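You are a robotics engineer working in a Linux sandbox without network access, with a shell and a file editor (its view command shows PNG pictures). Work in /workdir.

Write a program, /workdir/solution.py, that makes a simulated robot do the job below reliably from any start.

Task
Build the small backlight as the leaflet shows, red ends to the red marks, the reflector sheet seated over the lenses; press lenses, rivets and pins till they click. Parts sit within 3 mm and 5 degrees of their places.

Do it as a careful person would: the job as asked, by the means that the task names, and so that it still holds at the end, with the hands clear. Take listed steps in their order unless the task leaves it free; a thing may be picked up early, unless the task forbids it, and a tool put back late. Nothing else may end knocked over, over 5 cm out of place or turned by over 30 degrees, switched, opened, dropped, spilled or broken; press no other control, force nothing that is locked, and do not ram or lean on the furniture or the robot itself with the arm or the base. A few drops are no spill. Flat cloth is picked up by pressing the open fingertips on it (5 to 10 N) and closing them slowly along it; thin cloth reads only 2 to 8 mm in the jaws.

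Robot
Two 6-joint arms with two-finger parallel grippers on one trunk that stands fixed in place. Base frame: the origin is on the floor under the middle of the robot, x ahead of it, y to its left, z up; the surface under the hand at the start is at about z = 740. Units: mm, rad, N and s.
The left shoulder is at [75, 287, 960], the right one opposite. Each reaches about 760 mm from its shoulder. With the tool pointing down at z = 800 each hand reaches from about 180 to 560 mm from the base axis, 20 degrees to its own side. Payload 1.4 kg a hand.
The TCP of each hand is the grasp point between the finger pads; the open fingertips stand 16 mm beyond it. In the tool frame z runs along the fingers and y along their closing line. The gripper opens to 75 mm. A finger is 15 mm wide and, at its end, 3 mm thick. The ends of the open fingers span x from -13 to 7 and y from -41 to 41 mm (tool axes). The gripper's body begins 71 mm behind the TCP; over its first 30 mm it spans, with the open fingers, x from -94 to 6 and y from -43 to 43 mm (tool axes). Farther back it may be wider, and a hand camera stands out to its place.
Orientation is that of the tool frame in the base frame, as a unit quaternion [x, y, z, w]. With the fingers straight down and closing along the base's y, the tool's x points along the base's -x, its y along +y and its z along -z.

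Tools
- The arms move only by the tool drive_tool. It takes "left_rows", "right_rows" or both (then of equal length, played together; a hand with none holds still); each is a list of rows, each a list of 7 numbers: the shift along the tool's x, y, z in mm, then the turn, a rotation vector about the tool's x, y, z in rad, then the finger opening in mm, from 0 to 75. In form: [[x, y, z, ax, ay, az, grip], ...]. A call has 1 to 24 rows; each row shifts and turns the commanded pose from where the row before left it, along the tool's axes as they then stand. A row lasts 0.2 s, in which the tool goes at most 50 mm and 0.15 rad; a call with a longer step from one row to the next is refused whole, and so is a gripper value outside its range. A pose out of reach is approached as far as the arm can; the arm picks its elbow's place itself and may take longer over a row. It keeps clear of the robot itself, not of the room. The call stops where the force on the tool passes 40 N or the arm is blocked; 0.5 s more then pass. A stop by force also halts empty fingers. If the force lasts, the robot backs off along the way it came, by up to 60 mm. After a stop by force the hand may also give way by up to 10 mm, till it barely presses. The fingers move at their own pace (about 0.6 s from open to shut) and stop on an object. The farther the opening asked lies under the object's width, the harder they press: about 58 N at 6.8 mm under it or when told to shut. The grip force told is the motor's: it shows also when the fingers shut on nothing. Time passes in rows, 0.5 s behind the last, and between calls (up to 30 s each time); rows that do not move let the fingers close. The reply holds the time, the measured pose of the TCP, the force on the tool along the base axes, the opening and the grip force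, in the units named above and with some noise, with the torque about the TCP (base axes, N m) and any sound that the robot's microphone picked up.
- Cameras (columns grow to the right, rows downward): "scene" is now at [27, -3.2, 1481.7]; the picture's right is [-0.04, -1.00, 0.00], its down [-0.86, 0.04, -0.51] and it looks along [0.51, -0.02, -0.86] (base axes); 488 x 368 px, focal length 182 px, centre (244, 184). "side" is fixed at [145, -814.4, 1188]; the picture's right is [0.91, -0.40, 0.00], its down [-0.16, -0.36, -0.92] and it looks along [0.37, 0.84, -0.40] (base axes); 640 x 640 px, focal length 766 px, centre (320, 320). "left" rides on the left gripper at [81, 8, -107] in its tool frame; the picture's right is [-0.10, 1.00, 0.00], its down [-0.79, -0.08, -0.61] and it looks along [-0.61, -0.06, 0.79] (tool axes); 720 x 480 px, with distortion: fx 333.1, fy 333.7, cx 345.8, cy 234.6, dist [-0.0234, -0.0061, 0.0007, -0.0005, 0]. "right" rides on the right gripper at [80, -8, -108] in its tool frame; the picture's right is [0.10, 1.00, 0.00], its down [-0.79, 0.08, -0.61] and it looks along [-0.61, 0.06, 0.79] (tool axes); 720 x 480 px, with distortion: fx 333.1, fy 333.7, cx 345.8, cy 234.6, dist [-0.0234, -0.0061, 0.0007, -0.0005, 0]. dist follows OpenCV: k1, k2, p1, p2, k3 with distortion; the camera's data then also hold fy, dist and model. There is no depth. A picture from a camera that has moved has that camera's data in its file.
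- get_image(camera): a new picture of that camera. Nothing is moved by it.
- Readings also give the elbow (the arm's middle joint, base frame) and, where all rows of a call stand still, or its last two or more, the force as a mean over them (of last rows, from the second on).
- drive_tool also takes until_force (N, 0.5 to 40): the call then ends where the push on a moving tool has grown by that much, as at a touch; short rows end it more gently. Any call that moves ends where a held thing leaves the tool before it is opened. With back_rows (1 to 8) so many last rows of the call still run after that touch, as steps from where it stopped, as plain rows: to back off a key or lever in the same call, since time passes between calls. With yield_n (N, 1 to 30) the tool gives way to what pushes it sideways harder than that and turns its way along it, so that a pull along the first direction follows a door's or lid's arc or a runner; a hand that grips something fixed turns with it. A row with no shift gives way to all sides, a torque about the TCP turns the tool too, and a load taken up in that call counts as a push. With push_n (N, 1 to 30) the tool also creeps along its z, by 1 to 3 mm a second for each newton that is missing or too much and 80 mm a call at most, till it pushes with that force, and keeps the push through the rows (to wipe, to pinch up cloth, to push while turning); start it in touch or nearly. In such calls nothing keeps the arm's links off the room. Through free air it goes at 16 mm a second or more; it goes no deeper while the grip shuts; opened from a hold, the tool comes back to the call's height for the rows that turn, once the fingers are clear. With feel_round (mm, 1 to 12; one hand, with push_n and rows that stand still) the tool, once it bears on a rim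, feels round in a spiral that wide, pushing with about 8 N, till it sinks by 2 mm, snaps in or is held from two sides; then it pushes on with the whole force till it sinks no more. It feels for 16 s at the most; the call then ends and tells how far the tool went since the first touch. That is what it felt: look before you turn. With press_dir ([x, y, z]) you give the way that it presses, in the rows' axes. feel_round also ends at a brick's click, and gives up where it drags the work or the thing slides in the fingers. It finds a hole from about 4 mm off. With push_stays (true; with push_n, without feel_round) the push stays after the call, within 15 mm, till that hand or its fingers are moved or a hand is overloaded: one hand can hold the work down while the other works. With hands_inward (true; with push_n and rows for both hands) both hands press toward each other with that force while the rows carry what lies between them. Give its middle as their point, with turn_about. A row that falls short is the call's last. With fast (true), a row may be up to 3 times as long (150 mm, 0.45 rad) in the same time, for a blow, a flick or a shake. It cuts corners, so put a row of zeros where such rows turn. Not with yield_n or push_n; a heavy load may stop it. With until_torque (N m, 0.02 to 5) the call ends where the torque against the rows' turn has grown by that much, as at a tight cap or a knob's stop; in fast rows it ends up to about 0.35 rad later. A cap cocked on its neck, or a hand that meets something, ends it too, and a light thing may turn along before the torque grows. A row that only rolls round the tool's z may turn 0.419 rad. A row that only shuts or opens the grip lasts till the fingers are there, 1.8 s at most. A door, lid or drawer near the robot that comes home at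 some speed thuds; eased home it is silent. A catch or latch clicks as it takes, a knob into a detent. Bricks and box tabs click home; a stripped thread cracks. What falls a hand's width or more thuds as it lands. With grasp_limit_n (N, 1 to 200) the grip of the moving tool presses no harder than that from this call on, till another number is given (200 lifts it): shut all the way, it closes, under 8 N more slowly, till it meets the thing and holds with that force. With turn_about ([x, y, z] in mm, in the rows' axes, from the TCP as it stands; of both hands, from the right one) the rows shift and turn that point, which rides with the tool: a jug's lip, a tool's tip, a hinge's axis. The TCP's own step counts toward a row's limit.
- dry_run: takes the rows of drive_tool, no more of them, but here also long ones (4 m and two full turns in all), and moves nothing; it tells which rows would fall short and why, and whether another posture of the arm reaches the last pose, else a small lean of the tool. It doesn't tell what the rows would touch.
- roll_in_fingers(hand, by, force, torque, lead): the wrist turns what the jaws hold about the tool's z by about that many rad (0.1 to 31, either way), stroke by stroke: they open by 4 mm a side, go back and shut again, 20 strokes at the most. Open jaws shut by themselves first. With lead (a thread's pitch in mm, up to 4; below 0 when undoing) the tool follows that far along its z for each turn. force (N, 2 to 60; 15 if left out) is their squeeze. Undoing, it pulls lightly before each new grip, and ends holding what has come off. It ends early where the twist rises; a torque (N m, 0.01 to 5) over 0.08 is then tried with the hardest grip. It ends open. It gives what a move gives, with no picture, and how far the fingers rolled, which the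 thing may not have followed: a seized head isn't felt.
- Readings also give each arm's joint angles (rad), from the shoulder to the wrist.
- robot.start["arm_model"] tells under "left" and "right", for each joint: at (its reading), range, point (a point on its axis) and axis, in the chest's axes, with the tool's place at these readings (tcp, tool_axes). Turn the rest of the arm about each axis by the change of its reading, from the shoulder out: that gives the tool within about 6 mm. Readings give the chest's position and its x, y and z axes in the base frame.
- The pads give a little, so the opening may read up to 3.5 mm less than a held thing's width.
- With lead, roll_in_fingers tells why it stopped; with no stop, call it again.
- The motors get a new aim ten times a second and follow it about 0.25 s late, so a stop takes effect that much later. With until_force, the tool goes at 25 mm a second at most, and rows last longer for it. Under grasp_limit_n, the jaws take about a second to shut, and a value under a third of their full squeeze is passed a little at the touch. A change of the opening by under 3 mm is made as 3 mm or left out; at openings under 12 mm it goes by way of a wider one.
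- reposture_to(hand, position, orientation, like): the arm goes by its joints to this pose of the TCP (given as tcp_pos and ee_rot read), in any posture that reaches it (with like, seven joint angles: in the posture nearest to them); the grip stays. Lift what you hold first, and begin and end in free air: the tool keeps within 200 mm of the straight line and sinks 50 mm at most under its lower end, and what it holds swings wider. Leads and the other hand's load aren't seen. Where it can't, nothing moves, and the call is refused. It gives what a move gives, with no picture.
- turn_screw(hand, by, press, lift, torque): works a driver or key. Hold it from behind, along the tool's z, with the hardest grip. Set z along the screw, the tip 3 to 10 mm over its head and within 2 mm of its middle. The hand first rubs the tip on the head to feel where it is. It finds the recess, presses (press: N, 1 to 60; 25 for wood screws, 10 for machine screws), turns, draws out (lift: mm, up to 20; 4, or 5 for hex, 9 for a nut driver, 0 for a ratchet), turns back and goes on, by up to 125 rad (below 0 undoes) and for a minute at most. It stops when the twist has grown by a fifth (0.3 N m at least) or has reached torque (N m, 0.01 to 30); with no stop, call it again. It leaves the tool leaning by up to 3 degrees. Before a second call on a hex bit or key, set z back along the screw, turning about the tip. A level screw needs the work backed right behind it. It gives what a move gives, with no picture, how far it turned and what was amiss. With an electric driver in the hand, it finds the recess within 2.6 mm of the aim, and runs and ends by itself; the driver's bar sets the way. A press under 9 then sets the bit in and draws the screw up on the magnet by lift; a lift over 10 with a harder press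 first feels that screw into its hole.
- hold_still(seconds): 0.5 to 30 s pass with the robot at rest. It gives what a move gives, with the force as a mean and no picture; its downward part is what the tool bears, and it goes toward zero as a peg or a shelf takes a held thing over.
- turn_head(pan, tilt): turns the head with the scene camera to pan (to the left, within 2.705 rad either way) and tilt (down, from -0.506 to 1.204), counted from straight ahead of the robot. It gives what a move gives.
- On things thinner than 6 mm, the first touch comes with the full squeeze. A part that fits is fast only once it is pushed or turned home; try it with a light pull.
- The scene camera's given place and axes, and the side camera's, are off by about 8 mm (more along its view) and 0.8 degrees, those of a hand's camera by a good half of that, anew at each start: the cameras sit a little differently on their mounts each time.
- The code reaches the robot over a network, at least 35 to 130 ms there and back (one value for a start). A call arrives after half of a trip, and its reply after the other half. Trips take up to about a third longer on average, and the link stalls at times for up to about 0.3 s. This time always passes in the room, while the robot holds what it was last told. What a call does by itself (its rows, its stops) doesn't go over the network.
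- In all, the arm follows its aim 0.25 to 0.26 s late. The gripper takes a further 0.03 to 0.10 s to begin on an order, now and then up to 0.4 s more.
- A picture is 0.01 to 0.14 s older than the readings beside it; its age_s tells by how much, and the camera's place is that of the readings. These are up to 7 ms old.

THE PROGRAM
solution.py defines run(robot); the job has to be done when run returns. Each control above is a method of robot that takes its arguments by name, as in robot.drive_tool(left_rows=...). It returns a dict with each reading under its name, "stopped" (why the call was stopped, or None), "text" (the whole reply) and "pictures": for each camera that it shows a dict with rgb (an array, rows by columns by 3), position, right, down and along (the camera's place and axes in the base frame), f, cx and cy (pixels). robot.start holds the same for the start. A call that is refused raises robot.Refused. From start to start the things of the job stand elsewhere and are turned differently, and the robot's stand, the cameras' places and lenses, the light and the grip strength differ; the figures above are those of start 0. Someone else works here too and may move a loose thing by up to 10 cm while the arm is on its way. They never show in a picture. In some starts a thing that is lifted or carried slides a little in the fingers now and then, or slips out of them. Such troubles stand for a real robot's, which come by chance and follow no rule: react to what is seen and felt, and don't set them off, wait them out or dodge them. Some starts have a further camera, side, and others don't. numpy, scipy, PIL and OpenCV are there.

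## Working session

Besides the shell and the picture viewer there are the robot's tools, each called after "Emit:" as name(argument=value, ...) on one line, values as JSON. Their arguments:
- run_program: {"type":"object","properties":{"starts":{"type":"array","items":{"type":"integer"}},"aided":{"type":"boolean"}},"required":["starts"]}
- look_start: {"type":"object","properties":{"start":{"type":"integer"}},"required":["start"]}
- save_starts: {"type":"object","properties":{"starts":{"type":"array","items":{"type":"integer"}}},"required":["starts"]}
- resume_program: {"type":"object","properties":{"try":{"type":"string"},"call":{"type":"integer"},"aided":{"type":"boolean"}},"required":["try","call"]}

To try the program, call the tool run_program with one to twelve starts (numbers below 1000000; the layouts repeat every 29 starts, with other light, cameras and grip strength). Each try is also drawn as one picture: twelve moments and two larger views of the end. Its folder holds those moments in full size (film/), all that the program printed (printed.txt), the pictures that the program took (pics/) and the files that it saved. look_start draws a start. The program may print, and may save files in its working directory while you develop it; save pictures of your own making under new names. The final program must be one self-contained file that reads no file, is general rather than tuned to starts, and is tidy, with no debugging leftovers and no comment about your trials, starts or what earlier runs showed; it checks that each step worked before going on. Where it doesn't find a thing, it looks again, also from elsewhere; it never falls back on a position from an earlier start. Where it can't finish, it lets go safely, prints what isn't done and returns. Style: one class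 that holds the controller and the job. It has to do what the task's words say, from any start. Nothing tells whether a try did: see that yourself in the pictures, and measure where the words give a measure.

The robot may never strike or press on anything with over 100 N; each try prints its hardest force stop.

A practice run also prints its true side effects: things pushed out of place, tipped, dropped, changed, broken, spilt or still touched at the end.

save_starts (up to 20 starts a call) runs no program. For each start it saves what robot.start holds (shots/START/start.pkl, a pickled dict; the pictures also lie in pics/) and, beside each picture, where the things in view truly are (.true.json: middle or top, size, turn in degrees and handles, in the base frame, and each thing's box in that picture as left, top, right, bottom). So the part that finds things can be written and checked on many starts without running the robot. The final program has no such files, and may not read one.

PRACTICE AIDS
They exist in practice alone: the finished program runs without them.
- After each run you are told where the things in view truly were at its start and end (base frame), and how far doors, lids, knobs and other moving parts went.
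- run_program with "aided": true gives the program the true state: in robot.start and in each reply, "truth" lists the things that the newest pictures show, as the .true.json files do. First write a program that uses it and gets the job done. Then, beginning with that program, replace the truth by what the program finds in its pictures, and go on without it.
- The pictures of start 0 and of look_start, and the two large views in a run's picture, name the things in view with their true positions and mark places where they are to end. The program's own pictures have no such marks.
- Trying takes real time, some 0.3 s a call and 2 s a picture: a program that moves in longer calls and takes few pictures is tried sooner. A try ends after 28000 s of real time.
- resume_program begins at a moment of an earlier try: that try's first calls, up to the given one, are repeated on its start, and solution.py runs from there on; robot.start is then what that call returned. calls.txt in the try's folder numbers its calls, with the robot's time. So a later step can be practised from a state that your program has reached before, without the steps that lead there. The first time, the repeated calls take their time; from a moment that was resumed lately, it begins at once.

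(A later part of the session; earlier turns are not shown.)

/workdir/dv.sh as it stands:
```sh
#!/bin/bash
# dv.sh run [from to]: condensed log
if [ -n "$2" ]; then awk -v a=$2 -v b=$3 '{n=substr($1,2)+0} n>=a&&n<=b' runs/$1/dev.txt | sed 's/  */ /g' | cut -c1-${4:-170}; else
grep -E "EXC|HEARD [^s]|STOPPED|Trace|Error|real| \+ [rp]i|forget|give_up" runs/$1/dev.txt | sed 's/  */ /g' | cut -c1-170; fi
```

View /workdir/tmp/m.png

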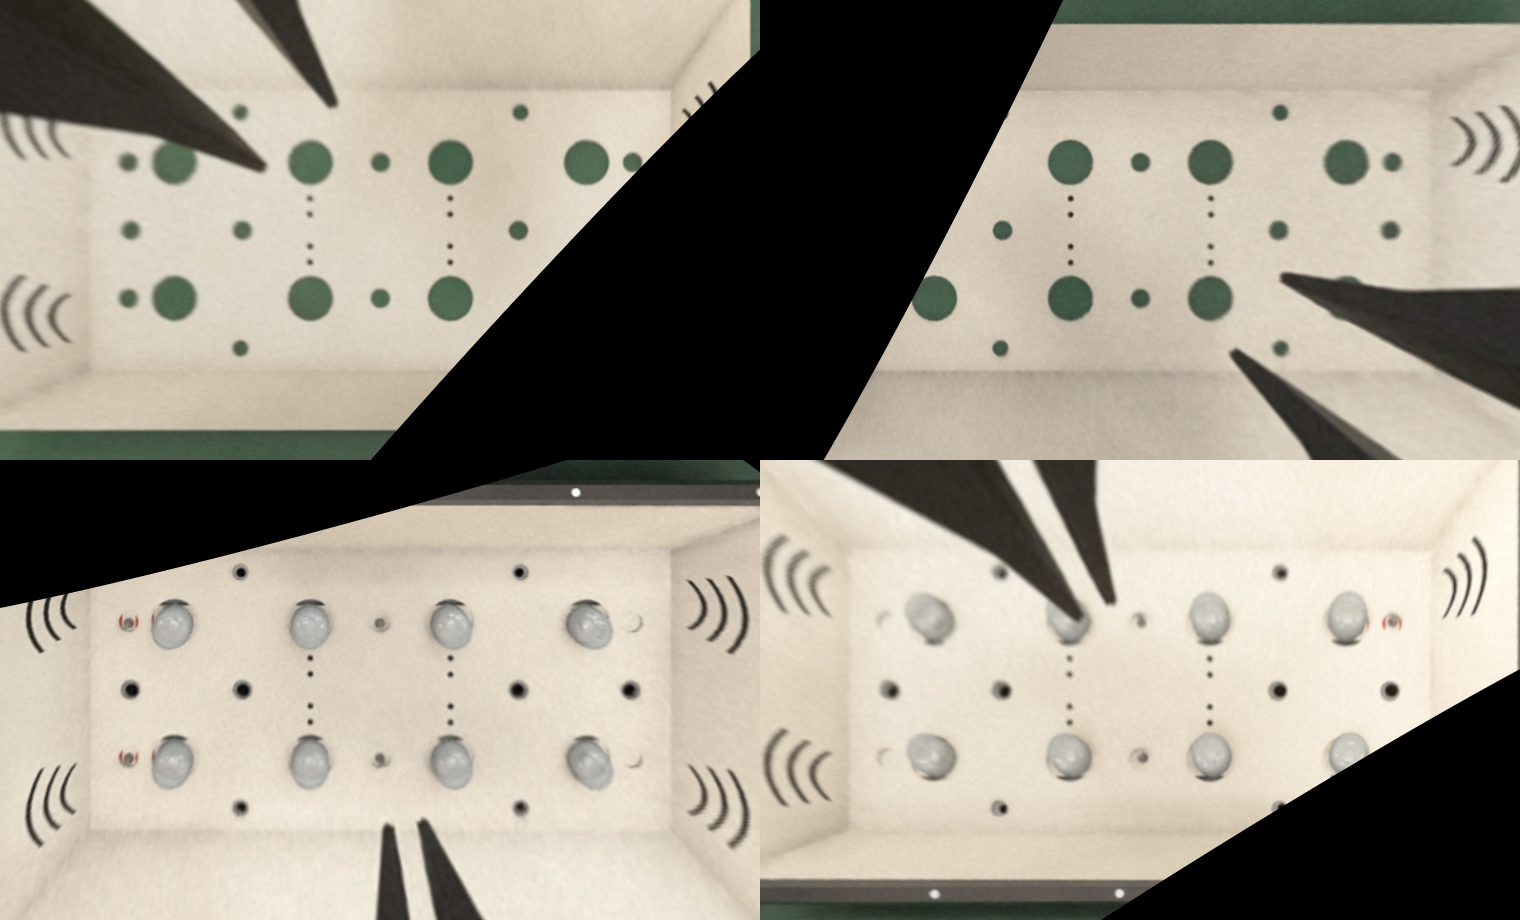

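```bash
cd /workdir && ./dv.sh 013_start0 506 536 120| grep -v " mv "; python3 sh.py 013_start5 536 544; cp tmp/m.png tmp/m1.png; python3 sh.py 013_start0 524 526;  python3 -c "
import cv2,numpy as np
cv2.imwrite('/workdir/tmp/m.png',np.vstack([cv2.imread('/workdir/tmp/m1.png'),cv2.imread('/workdir/tmp/m.png')]))"
```

```text
[507 722s] let_go left [-103. 0. 3.] strip#13[452.1 123.5 748. ]y-87t0
[508 723s] grip (27,) 27.2 [449.9 222.5 755. ]
[509 724s] fit_one sheet
[509 724s] pick left sheet#10[470.7 517.3 740. ]y159t0 cost3.5 lean51 -> (0.0, 0.0, 11.0)
[511 728s] look left ('sheet', True) sheet#10:10/0.13/d1.3
[513 729s] look left ('sheet', True) sheet#10:8/0.12/d0.8
[517 734s] grip (0, 25) 0.0 [402. 449.5 756.8]
[518 735s] deliver left sheet#10[469.9 517.9 777.4]y159t0 cost3.5 lean51 -> (0.0, 0.0, 11.0)
[520 738s] look left ('pan', False)
[520 738s] inspect pan#9[485.7 125.2 740. ]y-87t0 ['left']
[522 742s] look left ('pan', True) pan#9:5/0.20/d1.0
[524 745s] look left pan#9:3/0.21/d1.2
[524 745s] load w 0.0 [0. 0. 0. 0. 0. 0.]
[526 747s] look left 
[526 747s] load w 0.0 [0. 0. 0. 0. 0. 0.]
[531 753s] let_go left [ 0. 0. 11.] pan#9[485.7 125.1 740. ]y-86t0
[532 754s] grip (6,) 6.1 [398.1 159.4 777.8]
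[534 756s] check_seat sheet#10[485.7 125.1 751. ]y94t0
[534 756s] inspect sheet#10[485.7 125.1 751. ]y94t0
[536 760s] look left ('sheet', True) pan#9:13/0.39/d0.5 sheet#10:9/0.27/d0.8
[536 760s] fit_one rivet
[536 760s] pick right rivet#27[ 681.3 -119.1 740. ]y3t0 cost1.7 lean40 -> (70.0, 59.0, 3.5)
```

View /workdir/tmp/m.png

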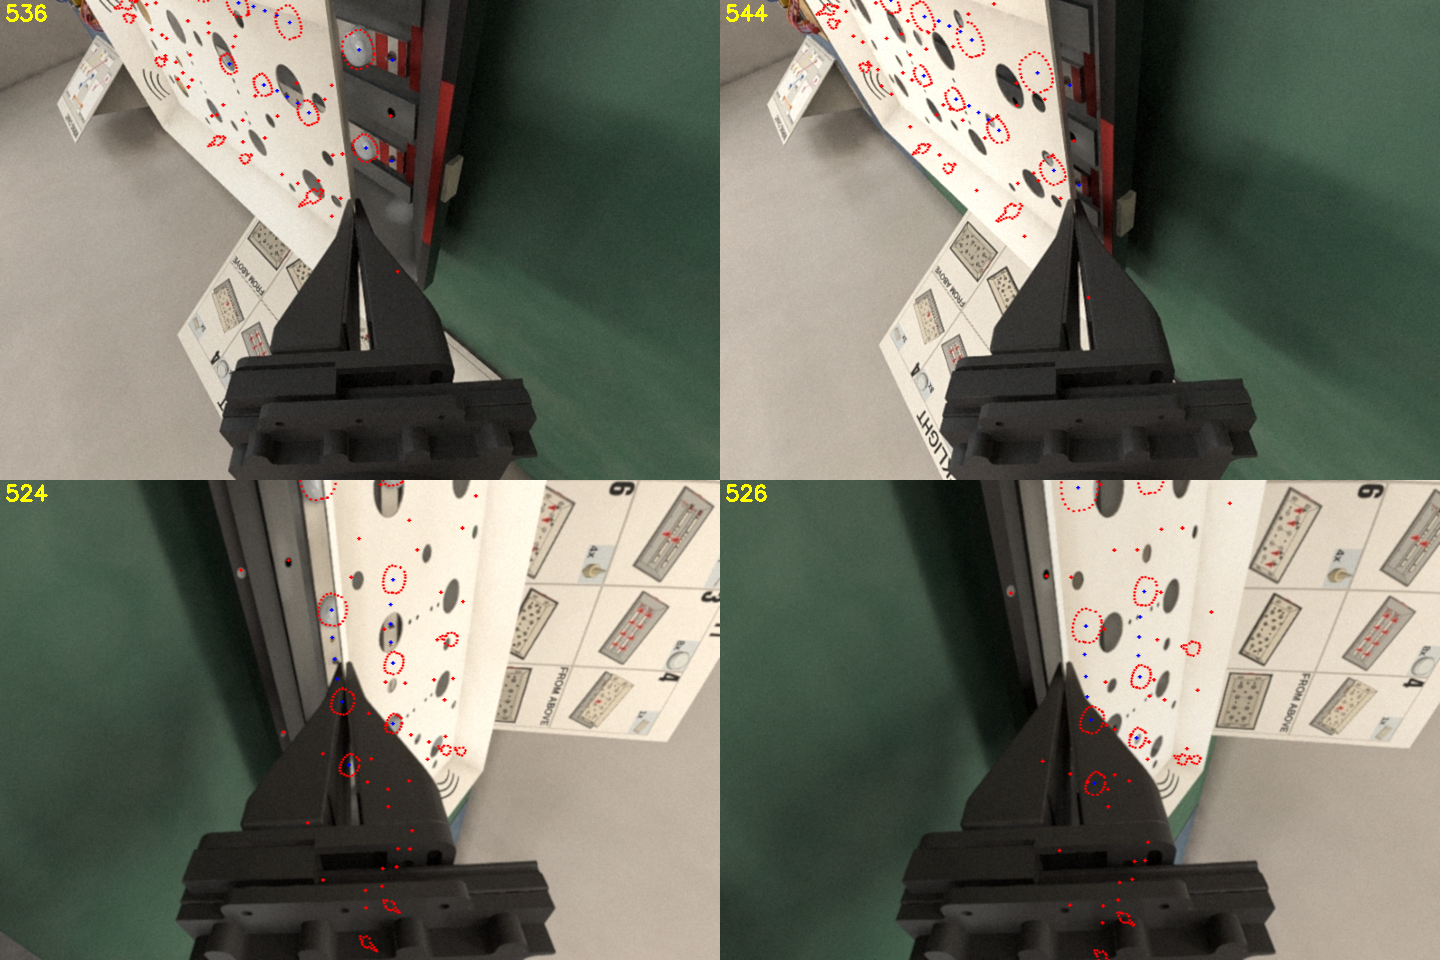

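```bash
cd /workdir && wc -l src/* && cat src/00_head* src/10_kin*
```

```text
  242 src/00_head.py
   59 src/10_kin.py
  157 src/20_filter.py
  190 src/30_vision.py
   74 src/35_parts.py
  134 src/40_motion.py
  192 src/45_plan.py
  123 src/50_find.py
  155 src/55_look.py
  205 src/60_job.py
   23 src/70_run.py
 1554 total
"""Builds the small backlight: strips, lenses, reflector sheet, rivets, pins.

The arms' readings are off by millimetres and degrees, so everything is guided
by the hand cameras. Each camera is calibrated on the outline of its own
fingers. One Kalman filter then learns the errors of both arms together with
the places of all things, from the round marks that the things carry.
Poses are 4 x 4 matrices; units are mm, rad and N.
"""
import itertools
from types import SimpleNamespace as Record

import cv2
import numpy as np
from numpy.linalg import inv as inverse
from scipy import ndimage
from scipy.linalg import block_diag

DEG = np.pi / 180
HANDS = ("left", "right")
UP = np.array([0.0, 0.0, 1.0])

# The arms. Joint angles count from the posture with the upper arm upright, the
# forearm level and the tool down; the left arm is the mirror of the right one.
SHOULDER = {"left": np.array([60.0, 300, 960]), "right": np.array([60.0, -300, 960])}
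JOINT_SIGN = {"left": np.array([-1.0, 1, 1, 1, -1, -1]), "right": np.ones(6)}
JOINT_ZERO = np.array([0, 0, 1, 1, 1, 0]) * np.pi / 2
JOINT_AXES = np.array([[0.0, 0, 1], [0, 1, 0], [0, 1, 0], [0, 1, 0], [-1, 0, 0], [0, 0, -1]])
LINKS = np.array([[20, 0, 0], [0, 0, 264], [245, 0, 60], [0, 0, -74], [0, 0, 0], [-44, 0, -166.3]])
JOINT_LOW = np.array([-2.5, -1.53, 0.25, -1.53, 0.04, -2.059]) - JOINT_ZERO
JOINT_HIGH = np.array([2.5, 2.05, 3.05, 1.535, 3.1, 2.059]) - JOINT_ZERO

# An arm's errors, their usual size and their spread: turn and shift of its foot, joint
# offsets, sag of four joints, turn and shift of the tool, and the play of the joints.
ARM_USUAL = np.r_[0, -1.2, 0, 0, 0, 0, 0, 0.9, 0.3, 0, 0, 0, 0.3, 0, 0.5, 0.4, np.zeros(12)] * DEG
ARM_SPREAD = np.r_[[0.5 * DEG] * 3, 14, 14, 10, np.array([1, 1, 1, 4, 3, 3]) * DEG,
                   np.array([0.25, 0.25, 0.3, 0.6]) * DEG, [0.4 * DEG] * 3, [0.6] * 3,
                   np.array([0.1, 0.04, 0.04, 0.08, 0.08, 0.12]) * DEG]
PLAY = slice(22, 28)

# The ways in which a thing's pose may be off: three shifts and three turns.
ON_THE_LEVEL = np.array([1.0, 1, 0, 0, 0, 1])
IN_THE_JAWS = np.array([1.0, 0.3, 1, 0.2, 1, 0.2])
ANY_WAY = np.ones(6)

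# Corners of a finger's outline in tool axes (y from its inner face), and the
# stretches between them that show against the background.
FINGER = np.array([[4.9, 0.15, 16], [5.6, 2.63, 16.37], [5.4, 7.6, -10.9],
                   [5.9, 14.35, -28], [-6.1, 0.03, 15.7], [-31.5, 0.45, -14]])
FINGERTIPS = np.array([0.0, 0, 16])
FINGER_EDGES = ((0, 1, 0.35, 0.65, 3), (1, 2, 0.12, 0.8, 12), (2, 3, 0.3, 1, 8),
                (4, 0, 0.25, 0.8, 5), (5, 4, 0.3, 0.9, 10))
FINGER_HULLS = (np.vstack([FINGER[[0, 1, 2, 4, 5]], [[5.4, 0, -11], [-6, 2.5, 15.7]]]),
                np.vstack([FINGER[[2, 3, 5]], [[5.4, 0, -11], [6, 0, -60], [6, 30, -60],
                                               [-75, 0, -55], [-75, 30, -60]]]))

# Balls that stand for the hand when it must keep clear of things: x, y, z, radius.
FINGER_BALLS = np.vstack([np.linspace(a, b, n) for a, b, n in (
    ((5, 0, 16, 0), (-6, 0, 16, 0), 3), ((5, 2.6, 16, 0), (5.4, 7.6, -11, 2), 5),
    ((5.6, 11, -20, 2), (6, 30, -60, 3), 4), ((5.2, 0, 6, 1), (6, 0, -60, 3), 6),
    ((-6, 2.6, 16, 0), (-40, 12, -21, 2), 6), ((-14, 0, 6, 1), (-40, 0, -21, 2), 3),
    ((-55, 0, -29, 2), (-95, 0, -40, 2), 4), ((-55, 16, -29, 2), (-95, 20, -40, 2), 4))])
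HAND_BALLS = np.array([(x, y, -80, 10) for x in (0, -45, -90) for y in (-43, -15, 15, 43)]
                      + [(x, 0, -120, 8) for x in (20, 40, 60)]
                      + [(-44 + 35 * x, 35 * y, z, 10) for x, y in ((1, 0), (-1, 0), (0, 1), (0, -1))
                         for z in (-130, -180, -240)])
CAMERA_BALLS = np.array([(x, y, z, 2) for x in (-11, 0, 11) for y in (-11, 11) for z in (-2, -13, -24)])

# Heights: the table's in the base frame, the others above the table.
TABLE = 740.0
BOARD_TOP = 12.0
PAN_FLOOR = 8.0
PAN_RAILS = 11.0
PAN_RIM = 39.0
CRUISE = 50.0

# Postures: degrees outward from the shoulder, reach, height, degrees of lean.
PARKED = (65, 240, 990, 0)

# Places in the pan, whose x runs away from the red end.
STRIP_ROWS = (-34.0, 34.0)
LED_STEPS = (-103.0, -35.0, 35.0, 103.0)
RIVET_HOLES = tuple((x, y) for x in (-70.0, 70.0) for y in (-59.0, 59.0))
PIN_HOLES = tuple((x, 0.0) for x in (-125.0, -69.0, 69.0, 125.0))

SEATS = {
    "strip": [(0.0, y, PAN_FLOOR) for y in STRIP_ROWS],
    "lens": [(x, y, PAN_RAILS) for x in LED_STEPS for y in STRIP_ROWS],
    "sheet": [(0.0, 0.0, PAN_RAILS)],
    "rivet": [(x, y, PAN_RAILS - 7.5) for x, y in RIVET_HOLES],
    "pin": [(x, y, PAN_RAILS - 7.5) for x, y in PIN_HOLES],
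}

# Places on the wooden board that holds the strips and the lenses.
STRIP_RESTS = ((0.0, 82.0, 22.0), (0.0, 32.0, 22.0))
LENS_POSTS = tuple((x, y, 21.0) for x in (-145.0, -103.0, -61.0, -19.0) for y in (-25.0, -75.0))

# Round marks of the large things: x, y, z (from the underside), radius, look.
DARK, BRIGHT, YELLOW = range(3)
MARKS = {
    "pan": np.array([(x, y, PAN_RAILS, 2.75, DARK) for x, y in PIN_HOLES]
                    + [(x, y, PAN_RAILS, 2.0, DARK) for x, y in RIVET_HOLES]
                    + [(x, y, 39.4, 1.9, BRIGHT) for x in range(-160, 161, 80) for y in (-106, 106)]),
    "board": np.array([(x, y, 12, r, DARK) for x in (25, 65, 105, 145)
                       for y, r in ((-25, 2.55), (-75, 3.55))]),
    "sheet": np.array([(x, y, 0.6, 10.5, DARK) for x in LED_STEPS for y in STRIP_ROWS]
                      + [(x, y, 0.6, 4.5, DARK) for x in (-126, 0, 126) for y in STRIP_ROWS]
                      + [(x, y, 0.6, 4.5, DARK) for x, y in PIN_HOLES]
                      + [(x, y, 0.6, 3.7, DARK) for x, y in RIVET_HOLES]),
    "strip": np.array([(x, 0, 2.9, 2.5, DARK) for x in (-126, 0)]
                      + [(x, 0, 3.0, 2.2, YELLOW) for x in (-16, 16)]
                      + [(x, 0, 5.3, 1.8, YELLOW) for x in LED_STEPS]),
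}
HALF_SIZE = {"pan": (184, 109), "board": (165, 102), "sheet": (174, 99), "strip": (135, 9)}

# How they look from afar: their material, the height of their rim, and the cells that gaps in them span.
LOOKS = {"pan": ("grey", 37, 1), "board": ("wood", 12, 17), "sheet": ("white", 26, 1), "strip": ("white", 15, 1)}

# Profiles of the round parts: radius and height of each ring, from below.
PROFILES = {
    "lens": np.array([(9.5, 0), (9.5, 1.5), (9, 3), (9, 6.3), (8.3, 7.6), (6, 9)]),
    "rivet": np.array([(0.7, 0), (2, 3), (2, 9), (7, 9), (7, 16.5), (5.5, 18)]),
    "pin": np.array([(1.2, 0), (2.8, 3.5), (2.8, 9), (7, 9), (7, 18), (3.2, 18), (0.7, 34)]),
}

MIDDLE = {"lens": 4.5, "rivet": 13.5, "pin": 13.5}

# How parts are handled, in the leaflet's order: their width in the jaws, the opening to go
# round them and to let go, the squeeze, the height of the fingers' lowest corner on them,
# how far above their seat they are lined up and let go, and the hardest push on them.
HANDLING = {
    "strip": Record(width=17, around=30, loose=23, squeeze=30, low=-2.0, above=12.5, drop=2.5, push=7),
    "lens": Record(width=17.4, around=32, loose=27, squeeze=50, low=2.2, above=5, drop=0, push=22),
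    "sheet": Record(width=0, around=14, loose=6, squeeze=25, low=0.0, above=13, drop=9, push=0),
    "rivet": Record(width=12.5, around=26, loose=24, squeeze=50, low=11.5, above=12, drop=0, push=22),
    "pin": Record(width=12.5, around=26, loose=24, squeeze=50, low=11.5, above=12, drop=0, push=22),
}
SHEET_BITE = 14.0
RELAY_COST = 6.0
MOST_SETBACKS = 30

# The map of how high things stand: its corner, its cell and its number of cells.
MAP_CORNER = np.array([50.0, -750.0])
MAP_CELL = 2.0
MAP_SHAPE = (500, 850)
MAP_CELLS = (np.moveaxis(np.indices(MAP_SHAPE), 0, -1) + 0.5) * MAP_CELL + MAP_CORNER
TABLE_AND_STAND = np.where(np.all(np.abs(MAP_CELLS) < (170, 425), -1), 900, TABLE).astype(np.float32)


Setback = RuntimeError


def shift(x=0.0, y=0.0, z=0.0):
    pose = np.eye(4)
    pose[:3, 3] = x, y, z
    return pose


def turn(x=0.0, y=0.0, z=0.0):
    pose = np.eye(4)
    pose[:3, :3] = cv2.Rodrigues(np.array([x, y, z], float))[0]
    return pose


def turn_of(pose):
    """The rotation vector of a pose."""
    rotation = pose[:3, :3]
    sine = (rotation - rotation.T)[[2, 0, 1], [1, 2, 0]] / 2
    size = np.linalg.norm(sine)
    return sine * np.arctan2(size, (np.trace(rotation) - 1) / 2) / max(size, 1e-12)


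def apply(pose, points):
    """Points in the axes of a pose (or of each of a stack of poses), in the outer axes."""
    origin = pose[:3, 3] if pose.ndim == 2 else pose[..., None, :3, 3]
    return np.asarray(points, float) @ np.swapaxes(pose[..., :3, :3], -1, -2) + origin


def wrap(angle):
    return (angle + np.pi) % (2 * np.pi) - np.pi


def length(vectors):
    return np.linalg.norm(vectors, axis=-1)


def slopes(function, at, step=1e-5):
    """The value of a function and its Jacobian, by finite differences."""
    value = function(at)
    columns = [(function(at + step * unit) - value) / step for unit in np.eye(len(at))]
    return value, np.array(columns).T


def pointing_down(heading, lean=0.0):
    """The tool with its camera facing `heading`, the fingers leaning that way by `lean`."""
    return turn(z=heading) @ turn(y=np.pi - lean)


def optics_of(picture):
    """What it takes to project into a picture: the lens, and the camera's pose as given."""
    camera = shift(*picture["position"])
    left, _, right = np.linalg.svd(np.array([picture["right"], picture["down"], picture["along"]]).T)
    camera[:3, :3] = left @ right
    return Record(camera=camera, rgb=np.asarray(picture["rgb"], np.float32), edges=None,
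                  focal=np.array([picture["f"], picture.get("fy", picture["f"])]),
                  centre=np.array([picture["cx"], picture["cy"]]),
                  distortion=np.array(picture.get("dist", np.zeros(5)), float))


class BacklightBuilder:
    """The controller of the two arms and the job."""

    def __init__(self, robot):
        self.robot = robot
        self.state = np.zeros(0)
        self.covariance = np.zeros((0, 0))
        self.things = []
        self.pan = None
        self.clicked = False
        self.setbacks = 0
        self.last_loss = SHOULDER["right"][:2]
        self.head_error = np.eye(4)
        self.table = np.zeros(MAP_SHAPE, bool)
        self.fixtures = TABLE_AND_STAND
        self.arms = {hand: Record(index=self.add_states(ARM_SPREAD), grip=75.0, held=None, landings=0)
                     for hand in HANDS}
        self.read(robot.start)
        for hand, arm in self.arms.items():
            arm.command, arm.seen_at = self.forward(hand, arm.joints), arm.joints
            arm.mount = inverse(arm.command) @ optics_of(robot.start["pictures"][hand]).camera
            self.anchor(hand)

    def read(self, reply):
        """Takes in a reply. The joint readings are refined by the finer reading of the TCP."""
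        self.reading = reply
        for hand, arm in self.arms.items():
            joints = JOINT_SIGN[hand] * (np.delete(reply[hand + "_joint angles"], 2) - JOINT_ZERO)
            tcp, jacobian = slopes(lambda q: self.forward(hand, q)[:3, 3], joints)
            gap = np.array(reply[hand + "_tcp_pos"]) - tcp
            arm.joints = joints + jacobian.T @ np.linalg.solve(jacobian @ jacobian.T + 3000 * np.eye(3), gap)
            arm.width = reply[hand + "_width"]
            arm.force = np.array(reply.get(hand + "_mean force", reply[hand + "_wrist_force"]))

    # ------------------------------------------------------------ kinematics

    @staticmethod
    def forward(hand, joints):
        pose = shift(*SHOULDER[hand])
        for axis, angle, link in zip(JOINT_AXES, joints, LINKS):
            pose[:3, :3] = pose[:3, :3] @ cv2.Rodrigues(axis * angle)[0]
            pose[:3, 3] += pose[:3, :3] @ link
        pose[:3, [0, 2]] *= -1
        return pose

    @staticmethod
    def backward(hand, poses):
        """The joint angles for one or many tool poses; NaN where the arm is too short."""
        across, closing, along, tcp = np.moveaxis(poses[..., :3, :], -1, 0)
        x, y, z = np.moveaxis(tcp + LINKS[5, 2] * along + LINKS[5, 0] * across - SHOULDER[hand], -1, 0)
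        swing = np.arctan2(y, x)

        def aside(axis):
            return axis[..., 1] * np.cos(swing) - axis[..., 0] * np.sin(swing)

        pitch = np.arctan2(-along[..., 0] * np.cos(swing) - along[..., 1] * np.sin(swing), -along[..., 2])
        out = np.hypot(x, y) - LINKS[0, 0] - LINKS[3, 2] * np.sin(pitch)
        up = z - LINKS[3, 2] * np.cos(pitch)
        upper, fore = length(LINKS[1:3])
        cosine = (out ** 2 + up ** 2 - upper ** 2 - fore ** 2) / (2 * upper * fore)
        bend = np.arccos(np.where(np.abs(cosine) <= 1, cosine, np.nan))
        shoulder = np.arctan2(out, up) - np.arctan2(fore * np.sin(bend), upper + fore * cosine)
        elbow = bend - np.arctan2(LINKS[2, 0], LINKS[2, 2])
        return np.stack([swing, shoulder, elbow, pitch - shoulder - elbow, np.arcsin(np.clip(-aside(along), -1, 1)),
                         np.arctan2(aside(across), aside(closing))], -1)

    @staticmethod
    def joint_errors(joints, errors):
        upper, fore, hand = np.moveaxis(np.cumsum(joints[..., 1:4], -1), -1, 0)
        sag = np.zeros(joints.shape)
        sag[..., 1:5] = np.stack([np.sin(upper), np.cos(fore), -np.sin(hand), -np.sin(joints[..., 4])], -1)
        return errors[6:12] + sag * np.pad(errors[12:16], 1) + errors[PLAY]

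    @staticmethod
    def end_errors(hand, errors):
        foot = shift(*(SHOULDER[hand] + errors[3:6])) @ turn(*errors[:3]) @ shift(*-SHOULDER[hand])
        return foot, shift(*errors[19:22]) @ turn(*errors[16:19])

    def tool_pose(self, hand, joints=None, errors=None):
        """Where the tool truly is at these joint readings, as far as known."""
        joints = self.arms[hand].joints if joints is None else joints
        errors = self.state[self.arms[hand].index] if errors is None else errors
        foot, tool = self.end_errors(hand, errors)
        return foot @ self.forward(hand, joints + self.joint_errors(joints, errors)) @ tool

    def joints_for(self, hand, poses):
        """The joint readings at which the tool truly has these poses; NaN out of reach."""
        errors = self.state[self.arms[hand].index]
        foot, tool = self.end_errors(hand, errors)
        true = self.backward(hand, inverse(foot) @ poses @ inverse(tool))
        joints = true - self.joint_errors(true - errors[6:12], errors)
        return np.where(np.all((joints > JOINT_LOW) & (joints < JOINT_HIGH), -1, keepdims=True), joints, np.nan)
```

```bash
cd /workdir && cat src/20_filter* src/30_vision*
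```

```text
    # ---------------------------------------------------------------- filter

    def add_states(self, spread):
        index = np.arange(len(spread)) + len(self.state)
        self.state = np.pad(self.state, (0, len(spread)))
        self.covariance = np.pad(self.covariance, (0, len(spread)))
        self.covariance[index, index] = np.square(spread)
        return index

    def anchor(self, hand):
        """Starts an arm's errors off: they nearly cancel at the table in front of its shoulder."""
        index, place = self.arms[hand].index, SHOULDER[hand] + [240, 0, -180]
        joints = self.backward(hand, shift(*place) @ pointing_down(0))
        tcp, jacobian = slopes(lambda errors: self.tool_pose(hand, joints, errors)[:3, 3], ARM_USUAL)
        cross = ARM_SPREAD[:, None] ** 2 * jacobian.T
        gain = cross @ inverse(jacobian @ cross + 2.5 ** 2 * np.eye(3))
        self.state[index] = ARM_USUAL + gain @ (place - tcp)
        self.covariance[np.ix_(index, index)] -= gain @ cross.T

    def add_thing(self, kind, pose, spread, parent=None):
        thing = Record(kind=kind, index=self.add_states(ANY_WAY).tolist(), seat=None,
                       examined=False, badly_held=False, seen=False, failures=0)
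        self.put(thing, pose, spread, parent)
        self.things.append(thing)
        return thing

    def forget(self, thing):
        self.things = [other for other in self.things if other is not thing]

    def put(self, thing, pose, spread, parent=None, hand=None):
        """Notes that a thing has about this pose, in the axes of what it rests on or of the hand that holds it.

        Its states are how far it is shifted and turned from there.
        """
        thing.parent, thing.hand, thing.rest = parent, hand, pose
        self.state[thing.index] = 0
        self.covariance[thing.index, :] = self.covariance[:, thing.index] = 0
        self.loosen(thing, spread)

    def loosen(self, thing, spread):
        """Makes a thing's pose less sure; turns count by how far they take its ends."""
        lever = 150 if thing.kind in MARKS else 20
        self.covariance[thing.index, thing.index] += np.r_[spread[:3], np.minimum(spread[3:] / lever, 0.15)] ** 2

    def local_pose(self, thing, state=None):
        offsets = (self.state if state is None else state)[thing.index]
        pivot = FINGERTIPS if thing.hand else thing.rest[:3, 3]
        return shift(*pivot + offsets[:3]) @ turn(*offsets[3:]) @ shift(*-pivot) @ thing.rest

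    def pose_of(self, thing, state=None):
        if thing is None:
            return np.eye(4)
        under = self.tool_pose(thing.hand) if thing.hand else self.pose_of(thing.parent, state)
        return under @ self.local_pose(thing, state)

    def chain(self, thing):
        """A thing and all that it rests on."""
        return [] if thing is None else [thing, *self.chain(thing.parent)]

    def all_of(self, *kinds):
        return [thing for thing in self.things if thing.kind in kinds]

    def turn_to(self, view):
        """Readies the filter for a picture: the joints come to rest elsewhere in their play after each move."""
        arm = self.arms[view.hand]
        moved = np.abs(view.joints - arm.seen_at).max()
        keep = 0.95 if moved < 4e-4 else 0.6 * np.exp(-moved / 0.1)
        index = arm.index[PLAY]
        self.state[index] *= keep
        self.covariance[index, :] *= keep
        self.covariance[:, index] *= keep
        self.covariance[index, index] += (1 - keep ** 2) * ARM_SPREAD[PLAY] ** 2
        self.covariance[arm.index, arm.index] += (0.004 * ARM_SPREAD) ** 2
        arm.seen_at = view.joints
        self.place_camera(view)

    def expectation(self, view, thing, points, at=None):
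        """Pixels at which points of a thing should show, their Jacobian, and the states that it is over."""
        arm = self.arms[view.hand]
        index = np.concatenate([link.index for link in self.chain(thing) + [arm] * (not thing.hand)])
        state = (self.state if at is None else at).copy()

        def pixels(values):
            state[index] = values
            if thing.hand:
                in_tool = self.local_pose(thing, state)
            else:
                in_tool = inverse(self.tool_pose(view.hand, view.joints, state[arm.index])) @ self.pose_of(thing, state)
            return self.project(view, apply(in_tool, points), arm.mount).ravel()

        return *slopes(pixels, state[index]), index

    def forecast(self, view, thing, points):
        """Pixels at which points of a thing should show, and their covariance."""
        expected, jacobian, index = self.expectation(view, thing, points)
        return expected, jacobian @ self.covariance[np.ix_(index, index)] @ jacobian.T

    def absorb(self, view, thing, points, pixels, noise, normals=None):
        """Iterated Kalman update with points of a thing that were seen at these pixels.

        Points of an outline count only along its normals.
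        """
        axes = np.tile(np.eye(2), (len(points), 1, 1)) if normals is None else normals[:, None]
        shared = 0 if normals is None else 0.5 ** 2
        state, weights, measure = self.state, np.ones(len(points)), block_diag(*axes)
        for _ in range(3):
            expected, jacobian, index = self.expectation(view, thing, points, state)
            jacobian = measure @ jacobian
            gap = measure @ (np.ravel(pixels) - expected) + jacobian @ (state - self.state)[index]
            cross = self.covariance[:, index] @ jacobian.T
            scatter = np.diag(np.repeat(noise ** 2 / weights, axes.shape[1])) + shared
            gain = cross @ inverse(jacobian @ cross[index] + scatter)
            state = self.state + gain @ gap
            left = length((gap - jacobian @ (state - self.state)[index]).reshape(len(points), -1))
            weights = 1 / (1 + (left / (2 * noise)) ** 2)
        self.state = state
        self.covariance = self.covariance - gain @ cross.T
        self.covariance = (self.covariance + self.covariance.T) / 2
        self.place_camera(view)
        return left

    def place_camera(self, view):
        view.camera = self.tool_pose(view.hand, view.joints) @ self.arms[view.hand].mount

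    @staticmethod
    def associate(expected, covariance, candidates):
        """Picks for as many marks as possible a candidate pixel, so that all agree with each other."""
        best, best_score = {}, 0.0
        for first, options in enumerate(candidates):
            for pixel in options:
                mean, spread, chosen, score = expected.copy(), covariance.copy(), {}, 0.0
                offers = [(first, pixel)]
                while offers:
                    costs = []
                    for mark, offer in offers:
                        rows = slice(2 * mark, 2 * mark + 2)
                        gap = offer - mean[rows]
                        costs.append(gap @ np.linalg.solve(spread[rows, rows], gap))
                    if min(costs) > 14:
                        break
                    mark, offer = offers[int(np.argmin(costs))]
                    rows = slice(2 * mark, 2 * mark + 2)
                    gain = spread[:, rows] @ np.linalg.inv(spread[rows, rows])
                    mean = mean + gain @ (offer - mean[rows])
                    spread = spread - gain @ spread[rows, :]
                    if not chosen:
                        offers = [(m, o) for m, some in enumerate(candidates) for o in some]
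                        costs = [min(costs)] * len(offers)
                    chosen[mark] = offer
                    score += 1 - min(costs) / 20
                    offers = [o for o, cost in zip(offers, costs) if o[0] != mark and cost < 40]
                if score > best_score:
                    best, best_score = chosen, score
            if len(best) >= max(4, 0.8 * sum(len(some) > 0 for some in candidates)) and first > 3:
                break
        return best

    # ---------------------------------------------------------------- vision

    def photo(self, hand):
        view = optics_of(self.robot.get_image(camera=hand)["pictures"][hand])
        view.hand, view.joints, view.opening = hand, self.arms[hand].joints, self.arms[hand].width
        view.free = self.free_pixels(view)
        self.turn_to(view)
        return view

    @staticmethod
    def project(view, points, camera=None):
        local = apply(inverse(view.camera if camera is None else camera), points)
        flat = local[..., :2] / np.maximum(local[..., 2:], 1e-3)
        x, y = flat[..., 0], flat[..., 1]
        square = np.minimum(x * x + y * y, 2.5)
        k1, k2, p1, p2, k3 = view.distortion
        radial = 1 + square * (k1 + square * (k2 + square * k3))
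        near = square < 2.5
        bent = np.stack([x * radial + near * (2 * p1 * x * y + p2 * (square + 2 * x * x)),
                         y * radial + near * (2 * p2 * x * y + p1 * (square + 2 * y * y))], -1)
        return np.clip(bent * view.focal + view.centre, -5000, 5000)

    @staticmethod
    def point_at(view, pixels, height):
        """Where the rays of these pixels meet a level plane."""
        flat = ((np.asarray(pixels, float) - view.centre) / view.focal).reshape(-1, 1, 2)
        flat = cv2.undistortPoints(flat, np.eye(3), view.distortion)[:, 0]
        rays = np.c_[flat, np.ones(len(flat))] @ view.camera[:3, :3].T
        origin = view.camera[:3, 3]
        return origin + rays * ((height - origin[2]) / np.minimum(rays[:, 2], -1e-3))[:, None]

    @staticmethod
    def sample(image, pixels):
        pixels = np.asarray(pixels, np.float32)
        grid = pixels if pixels.ndim == 3 else pixels[None]
        values = cv2.remap(image, grid[..., 0], grid[..., 1], cv2.INTER_LINEAR)
        return values if pixels.ndim == 3 else values[0]

    def free_pixels(self, view):
        """1 where the picture isn't covered by the gripper, else 0."""
        mount = self.arms[view.hand].mount
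        hulls = [(hull + [0, view.opening / 2, 0]) * [1, side, 1] for hull in FINGER_HULLS for side in (1, -1)]
        hulls.append(np.array(list(itertools.product((6, -60), (-50, 0, 50), (-57, -100)))))
        free = np.ones(view.rgb.shape[:2], np.uint8)
        for hull in hulls:
            cv2.fillConvexPoly(free, cv2.convexHull(self.project(view, hull, mount).round().astype(np.int32)), 0)
        return cv2.erode(free, np.ones((3, 3))).astype(np.float32)

    def steps_across(self, image, pixels, normals, reach):
        """Offsets along each normal, and how fast the image's value grows there."""
        offsets = np.arange(-reach - 2, reach + 2.1, 0.5)
        line = pixels[:, None] + offsets[:, None] * normals[:, None]
        along = normals[:, None, ::-1] * [0.7, -0.7]
        profile = sum(self.sample(image, line + side * along) for side in (-1, 0, 1)) / 3
        return offsets[3:-3], 2 * ndimage.gaussian_filter1d(profile, 1.6, axis=1, order=1)[:, 3:-3]

    @staticmethod
    def nearest_peaks(offsets, values):
        """For each row, the offset and height of its strongest peak, near ones preferred."""
        before, here, after = values[:, :-2], values[:, 1:-1], values[:, 2:]
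        merit = here * np.exp(-0.5 * (offsets[1:-1] / offsets[-1]) ** 2) * (here > before) * (here >= after)
        at = np.arange(len(values)), merit.argmax(1)
        bend = np.minimum(before[at] - 2 * here[at] + after[at], -1e-6)
        fine = np.clip(0.25 * (before[at] - after[at]) / bend, -0.25, 0.25)
        return offsets[1:-1][at[1]] + fine, np.where(merit[at] > 0, here[at], 0)

    def finger_outline(self, view, mount):
        points, ahead = [], []
        for side in (1, -1):
            corners = (FINGER + [0, view.opening / 2, 0]) * [1, side, 1]
            for a, b, start, end, count in FINGER_EDGES[:5 if view.opening > 40 else 3]:
                edge = corners[b] - corners[a]
                points.append(corners[a] + np.linspace(start, end, count)[:, None] * edge)
                ahead.append(points[-1] + 0.01 * side * edge)
        pixels = self.project(view, np.vstack(points), mount)
        along = self.project(view, np.vstack(ahead), mount) - pixels
        return pixels, along[:, ::-1] * [1, -1] / length(along)[:, None]

    def calibrate_mount(self, views):
        """Finds how the camera sits on the hand from the fingers' outline; tells whether it fits."""
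        arm = self.arms[views[0].hand]
        shades = [np.log(view.rgb[..., 1] + 10) for view in views]
        gradients = [np.dstack([ndimage.gaussian_filter(shade, 3, order=order) for order in ((0, 1), (1, 0))])
                     for shade in shades]

        def mount(values):
            return arm.mount @ shift(*values[:3]) @ turn(*values[3:6])

        grid = np.array(list(itertools.product(np.arange(-20, 20.1, 1), repeat=2)))
        trials = []
        for depth in np.arange(-24, 24.1, 2):
            merit = 0
            for view, gradient in zip(views, gradients):
                at = np.array([0, 0, depth, 0, 0, 0])
                normals = self.finger_outline(view, mount(at))[1]
                pixels, jacobian = slopes(lambda v: self.finger_outline(view, mount(v))[0].ravel(), at)
                moved = (pixels + grid @ jacobian[:, :2].T).reshape(len(grid), -1, 2)
                merit = merit + np.tanh(12 * (self.sample(gradient, moved) * normals).sum(-1)).sum(1)
            trials.append((merit.max(), *grid[merit.argmax()], depth))
        values = np.r_[max(trials)[1:], 0, 0, 0, 0]
        prior = 0.3 / np.array([10, 10, 10, 0.4 * DEG, 0.4 * DEG, 0.4 * DEG, 0.3])
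        for reach in (5, 4, 3, 2, 2, 2):
            rows, gaps = [], []
            for view in views:
                pixels, normals = self.finger_outline(view, mount(values))
                found, strength = self.nearest_peaks(*self.steps_across(view.rgb[..., 1], pixels, normals, reach))
                jacobian = slopes(lambda v: (self.finger_outline(view, mount(v))[0] * normals).sum(1) + v[6], values)[1]
                rows.append(jacobian[strength > 5])
                gaps.append(found[strength > 5] - values[6])
            rows, gaps = np.vstack(rows), np.concatenate(gaps)
            weighted = rows.T / (1 + (gaps / (0.08 * reach ** 2)) ** 2)
            values = values + np.linalg.solve(weighted @ rows + np.diag(prior ** 2),
                                              weighted @ gaps - prior ** 2 * values)
        if np.sum(np.abs(gaps) < 0.6) < 25 * len(views):
            return False
        arm.mount = mount(values)
        for view in views:
            view.free = self.free_pixels(view)
        return True

    def find_discs(self, view, pose, mark, reach):
        """Pixels of the discs that look like this mark within `reach` of its place."""
        x, y, z, radius, look = mark
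        middle = apply(pose, [x, y, z])
        sight = view.camera[:3, 3] - middle
        grain = length(sight) / view.focal[0]
        facing = sight @ pose[:3, 2] / length(sight)
        if facing < 0.3 or radius * facing < 1.1 * grain:
            return []
        step = radius / 6
        rim = radius + {DARK: max(1.4, 0.35 * radius), BRIGHT: 1.2, YELLOW: 2.0}[look]
        half = int(np.ceil(rim / step))
        span = np.arange(-half - int(reach / step) - 2, half + int(reach / step) + 3) * step
        plane = np.stack(np.broadcast_arrays(x + span[None], y + span[:, None], z), -1)
        pixels = self.project(view, apply(pose, plane))
        colour = self.sample(view.rgb, pixels)
        shade = colour.mean(2)
        patch = {DARK: -shade, BRIGHT: shade, YELLOW: colour[..., :2].mean(2) - colour[..., 2]}[look]
        distance = np.hypot(*np.mgrid[-half:half + 1, -half:half + 1]) * step
        window = (distance <= rim).astype(np.float32) / np.sum(distance <= rim)
        disc = 0.5 - 0.5 * np.tanh((distance - radius) / (1.1 * grain))
        disc = (disc - np.sum(disc * window)).astype(np.float32)
        power = np.sum(disc * disc * window)

        def mean(image, kernel=window):
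            return cv2.matchTemplate(image, kernel.astype(np.float32), cv2.TM_CCORR)

        contrast = mean(patch, disc * window) / power
        match = contrast * np.sqrt(power / np.maximum(mean(patch * patch) - mean(patch) ** 2, 1))
        good = ((match > 0.72) & (contrast > 0.16 * mean(shade)) & (match == ndimage.maximum_filter(match, 5))
                & (mean(self.sample(view.free, pixels)) > 0.98))
        found = []
        for row, column in sorted(np.argwhere(good[1:-1, 1:-1]) + 1, key=lambda at: -match[tuple(at)])[:6]:
            lines = match[row, column - 1:column + 2], match[row - 1:row + 2, column]
            fine = [0.5 * (a - c) / min(a - 2 * b + c, -1e-9) for a, b, c in lines]
            found.append(self.project(view, apply(pose, plane[row + half, column + half] + np.r_[fine, 0] * step)))
        return found

    def match_marks(self, view, pose, marks, expected, covariance):
        """The marks that are seen, as {number: pixel}, given where they are expected and how surely."""
        spread = np.sqrt(np.diag(covariance).reshape(-1, 2).max(1))
        grain = length(apply(pose, marks[:, :3]) - view.camera[:3, 3]) / view.focal[0]
        size = np.array(view.free.shape[::-1])
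        inside = np.all(np.abs(expected.reshape(-1, 2) - size / 2) < size / 2 + np.minimum(spread, 40)[:, None], 1)
        candidates = [self.find_discs(view, pose, mark, np.clip(4 * s * g, 2.5, 60)) if seen else []
                      for mark, s, g, seen in zip(marks, spread, grain, inside)]
        noise = np.repeat(0.5 + 0.03 * np.minimum(spread, 60), 2)
        return self.associate(expected, covariance + np.diag(noise ** 2), candidates)

    def track_marks(self, view, thing, least):
        """Looks for a large thing's marks and learns from them; tells whether enough were there."""
        marks = self.open_marks(thing)
        if len(marks) < least:
            return False
        seen = self.match_marks(view, self.pose_of(thing), marks, *self.forecast(view, thing, marks[:, :3]))
        if len(seen) < least:
            return False
        marks = marks[list(seen)]
        self.absorb(view, thing, marks[:, :3], list(seen.values()), np.where(marks[:, 4] == DARK, 0.25, 0.5))
        return True

    def open_marks(self, thing):
        marks = MARKS[thing.kind]
        if thing.kind == "strip" and thing.seat is not None:
            marks = marks[marks[:, 4] == YELLOW]
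        for part in self.all_of(*PROFILES):
            if part.parent is thing:
                marks = marks[length(marks[:, :2] - part.rest[:2, 3]) > 8]
        return marks
```

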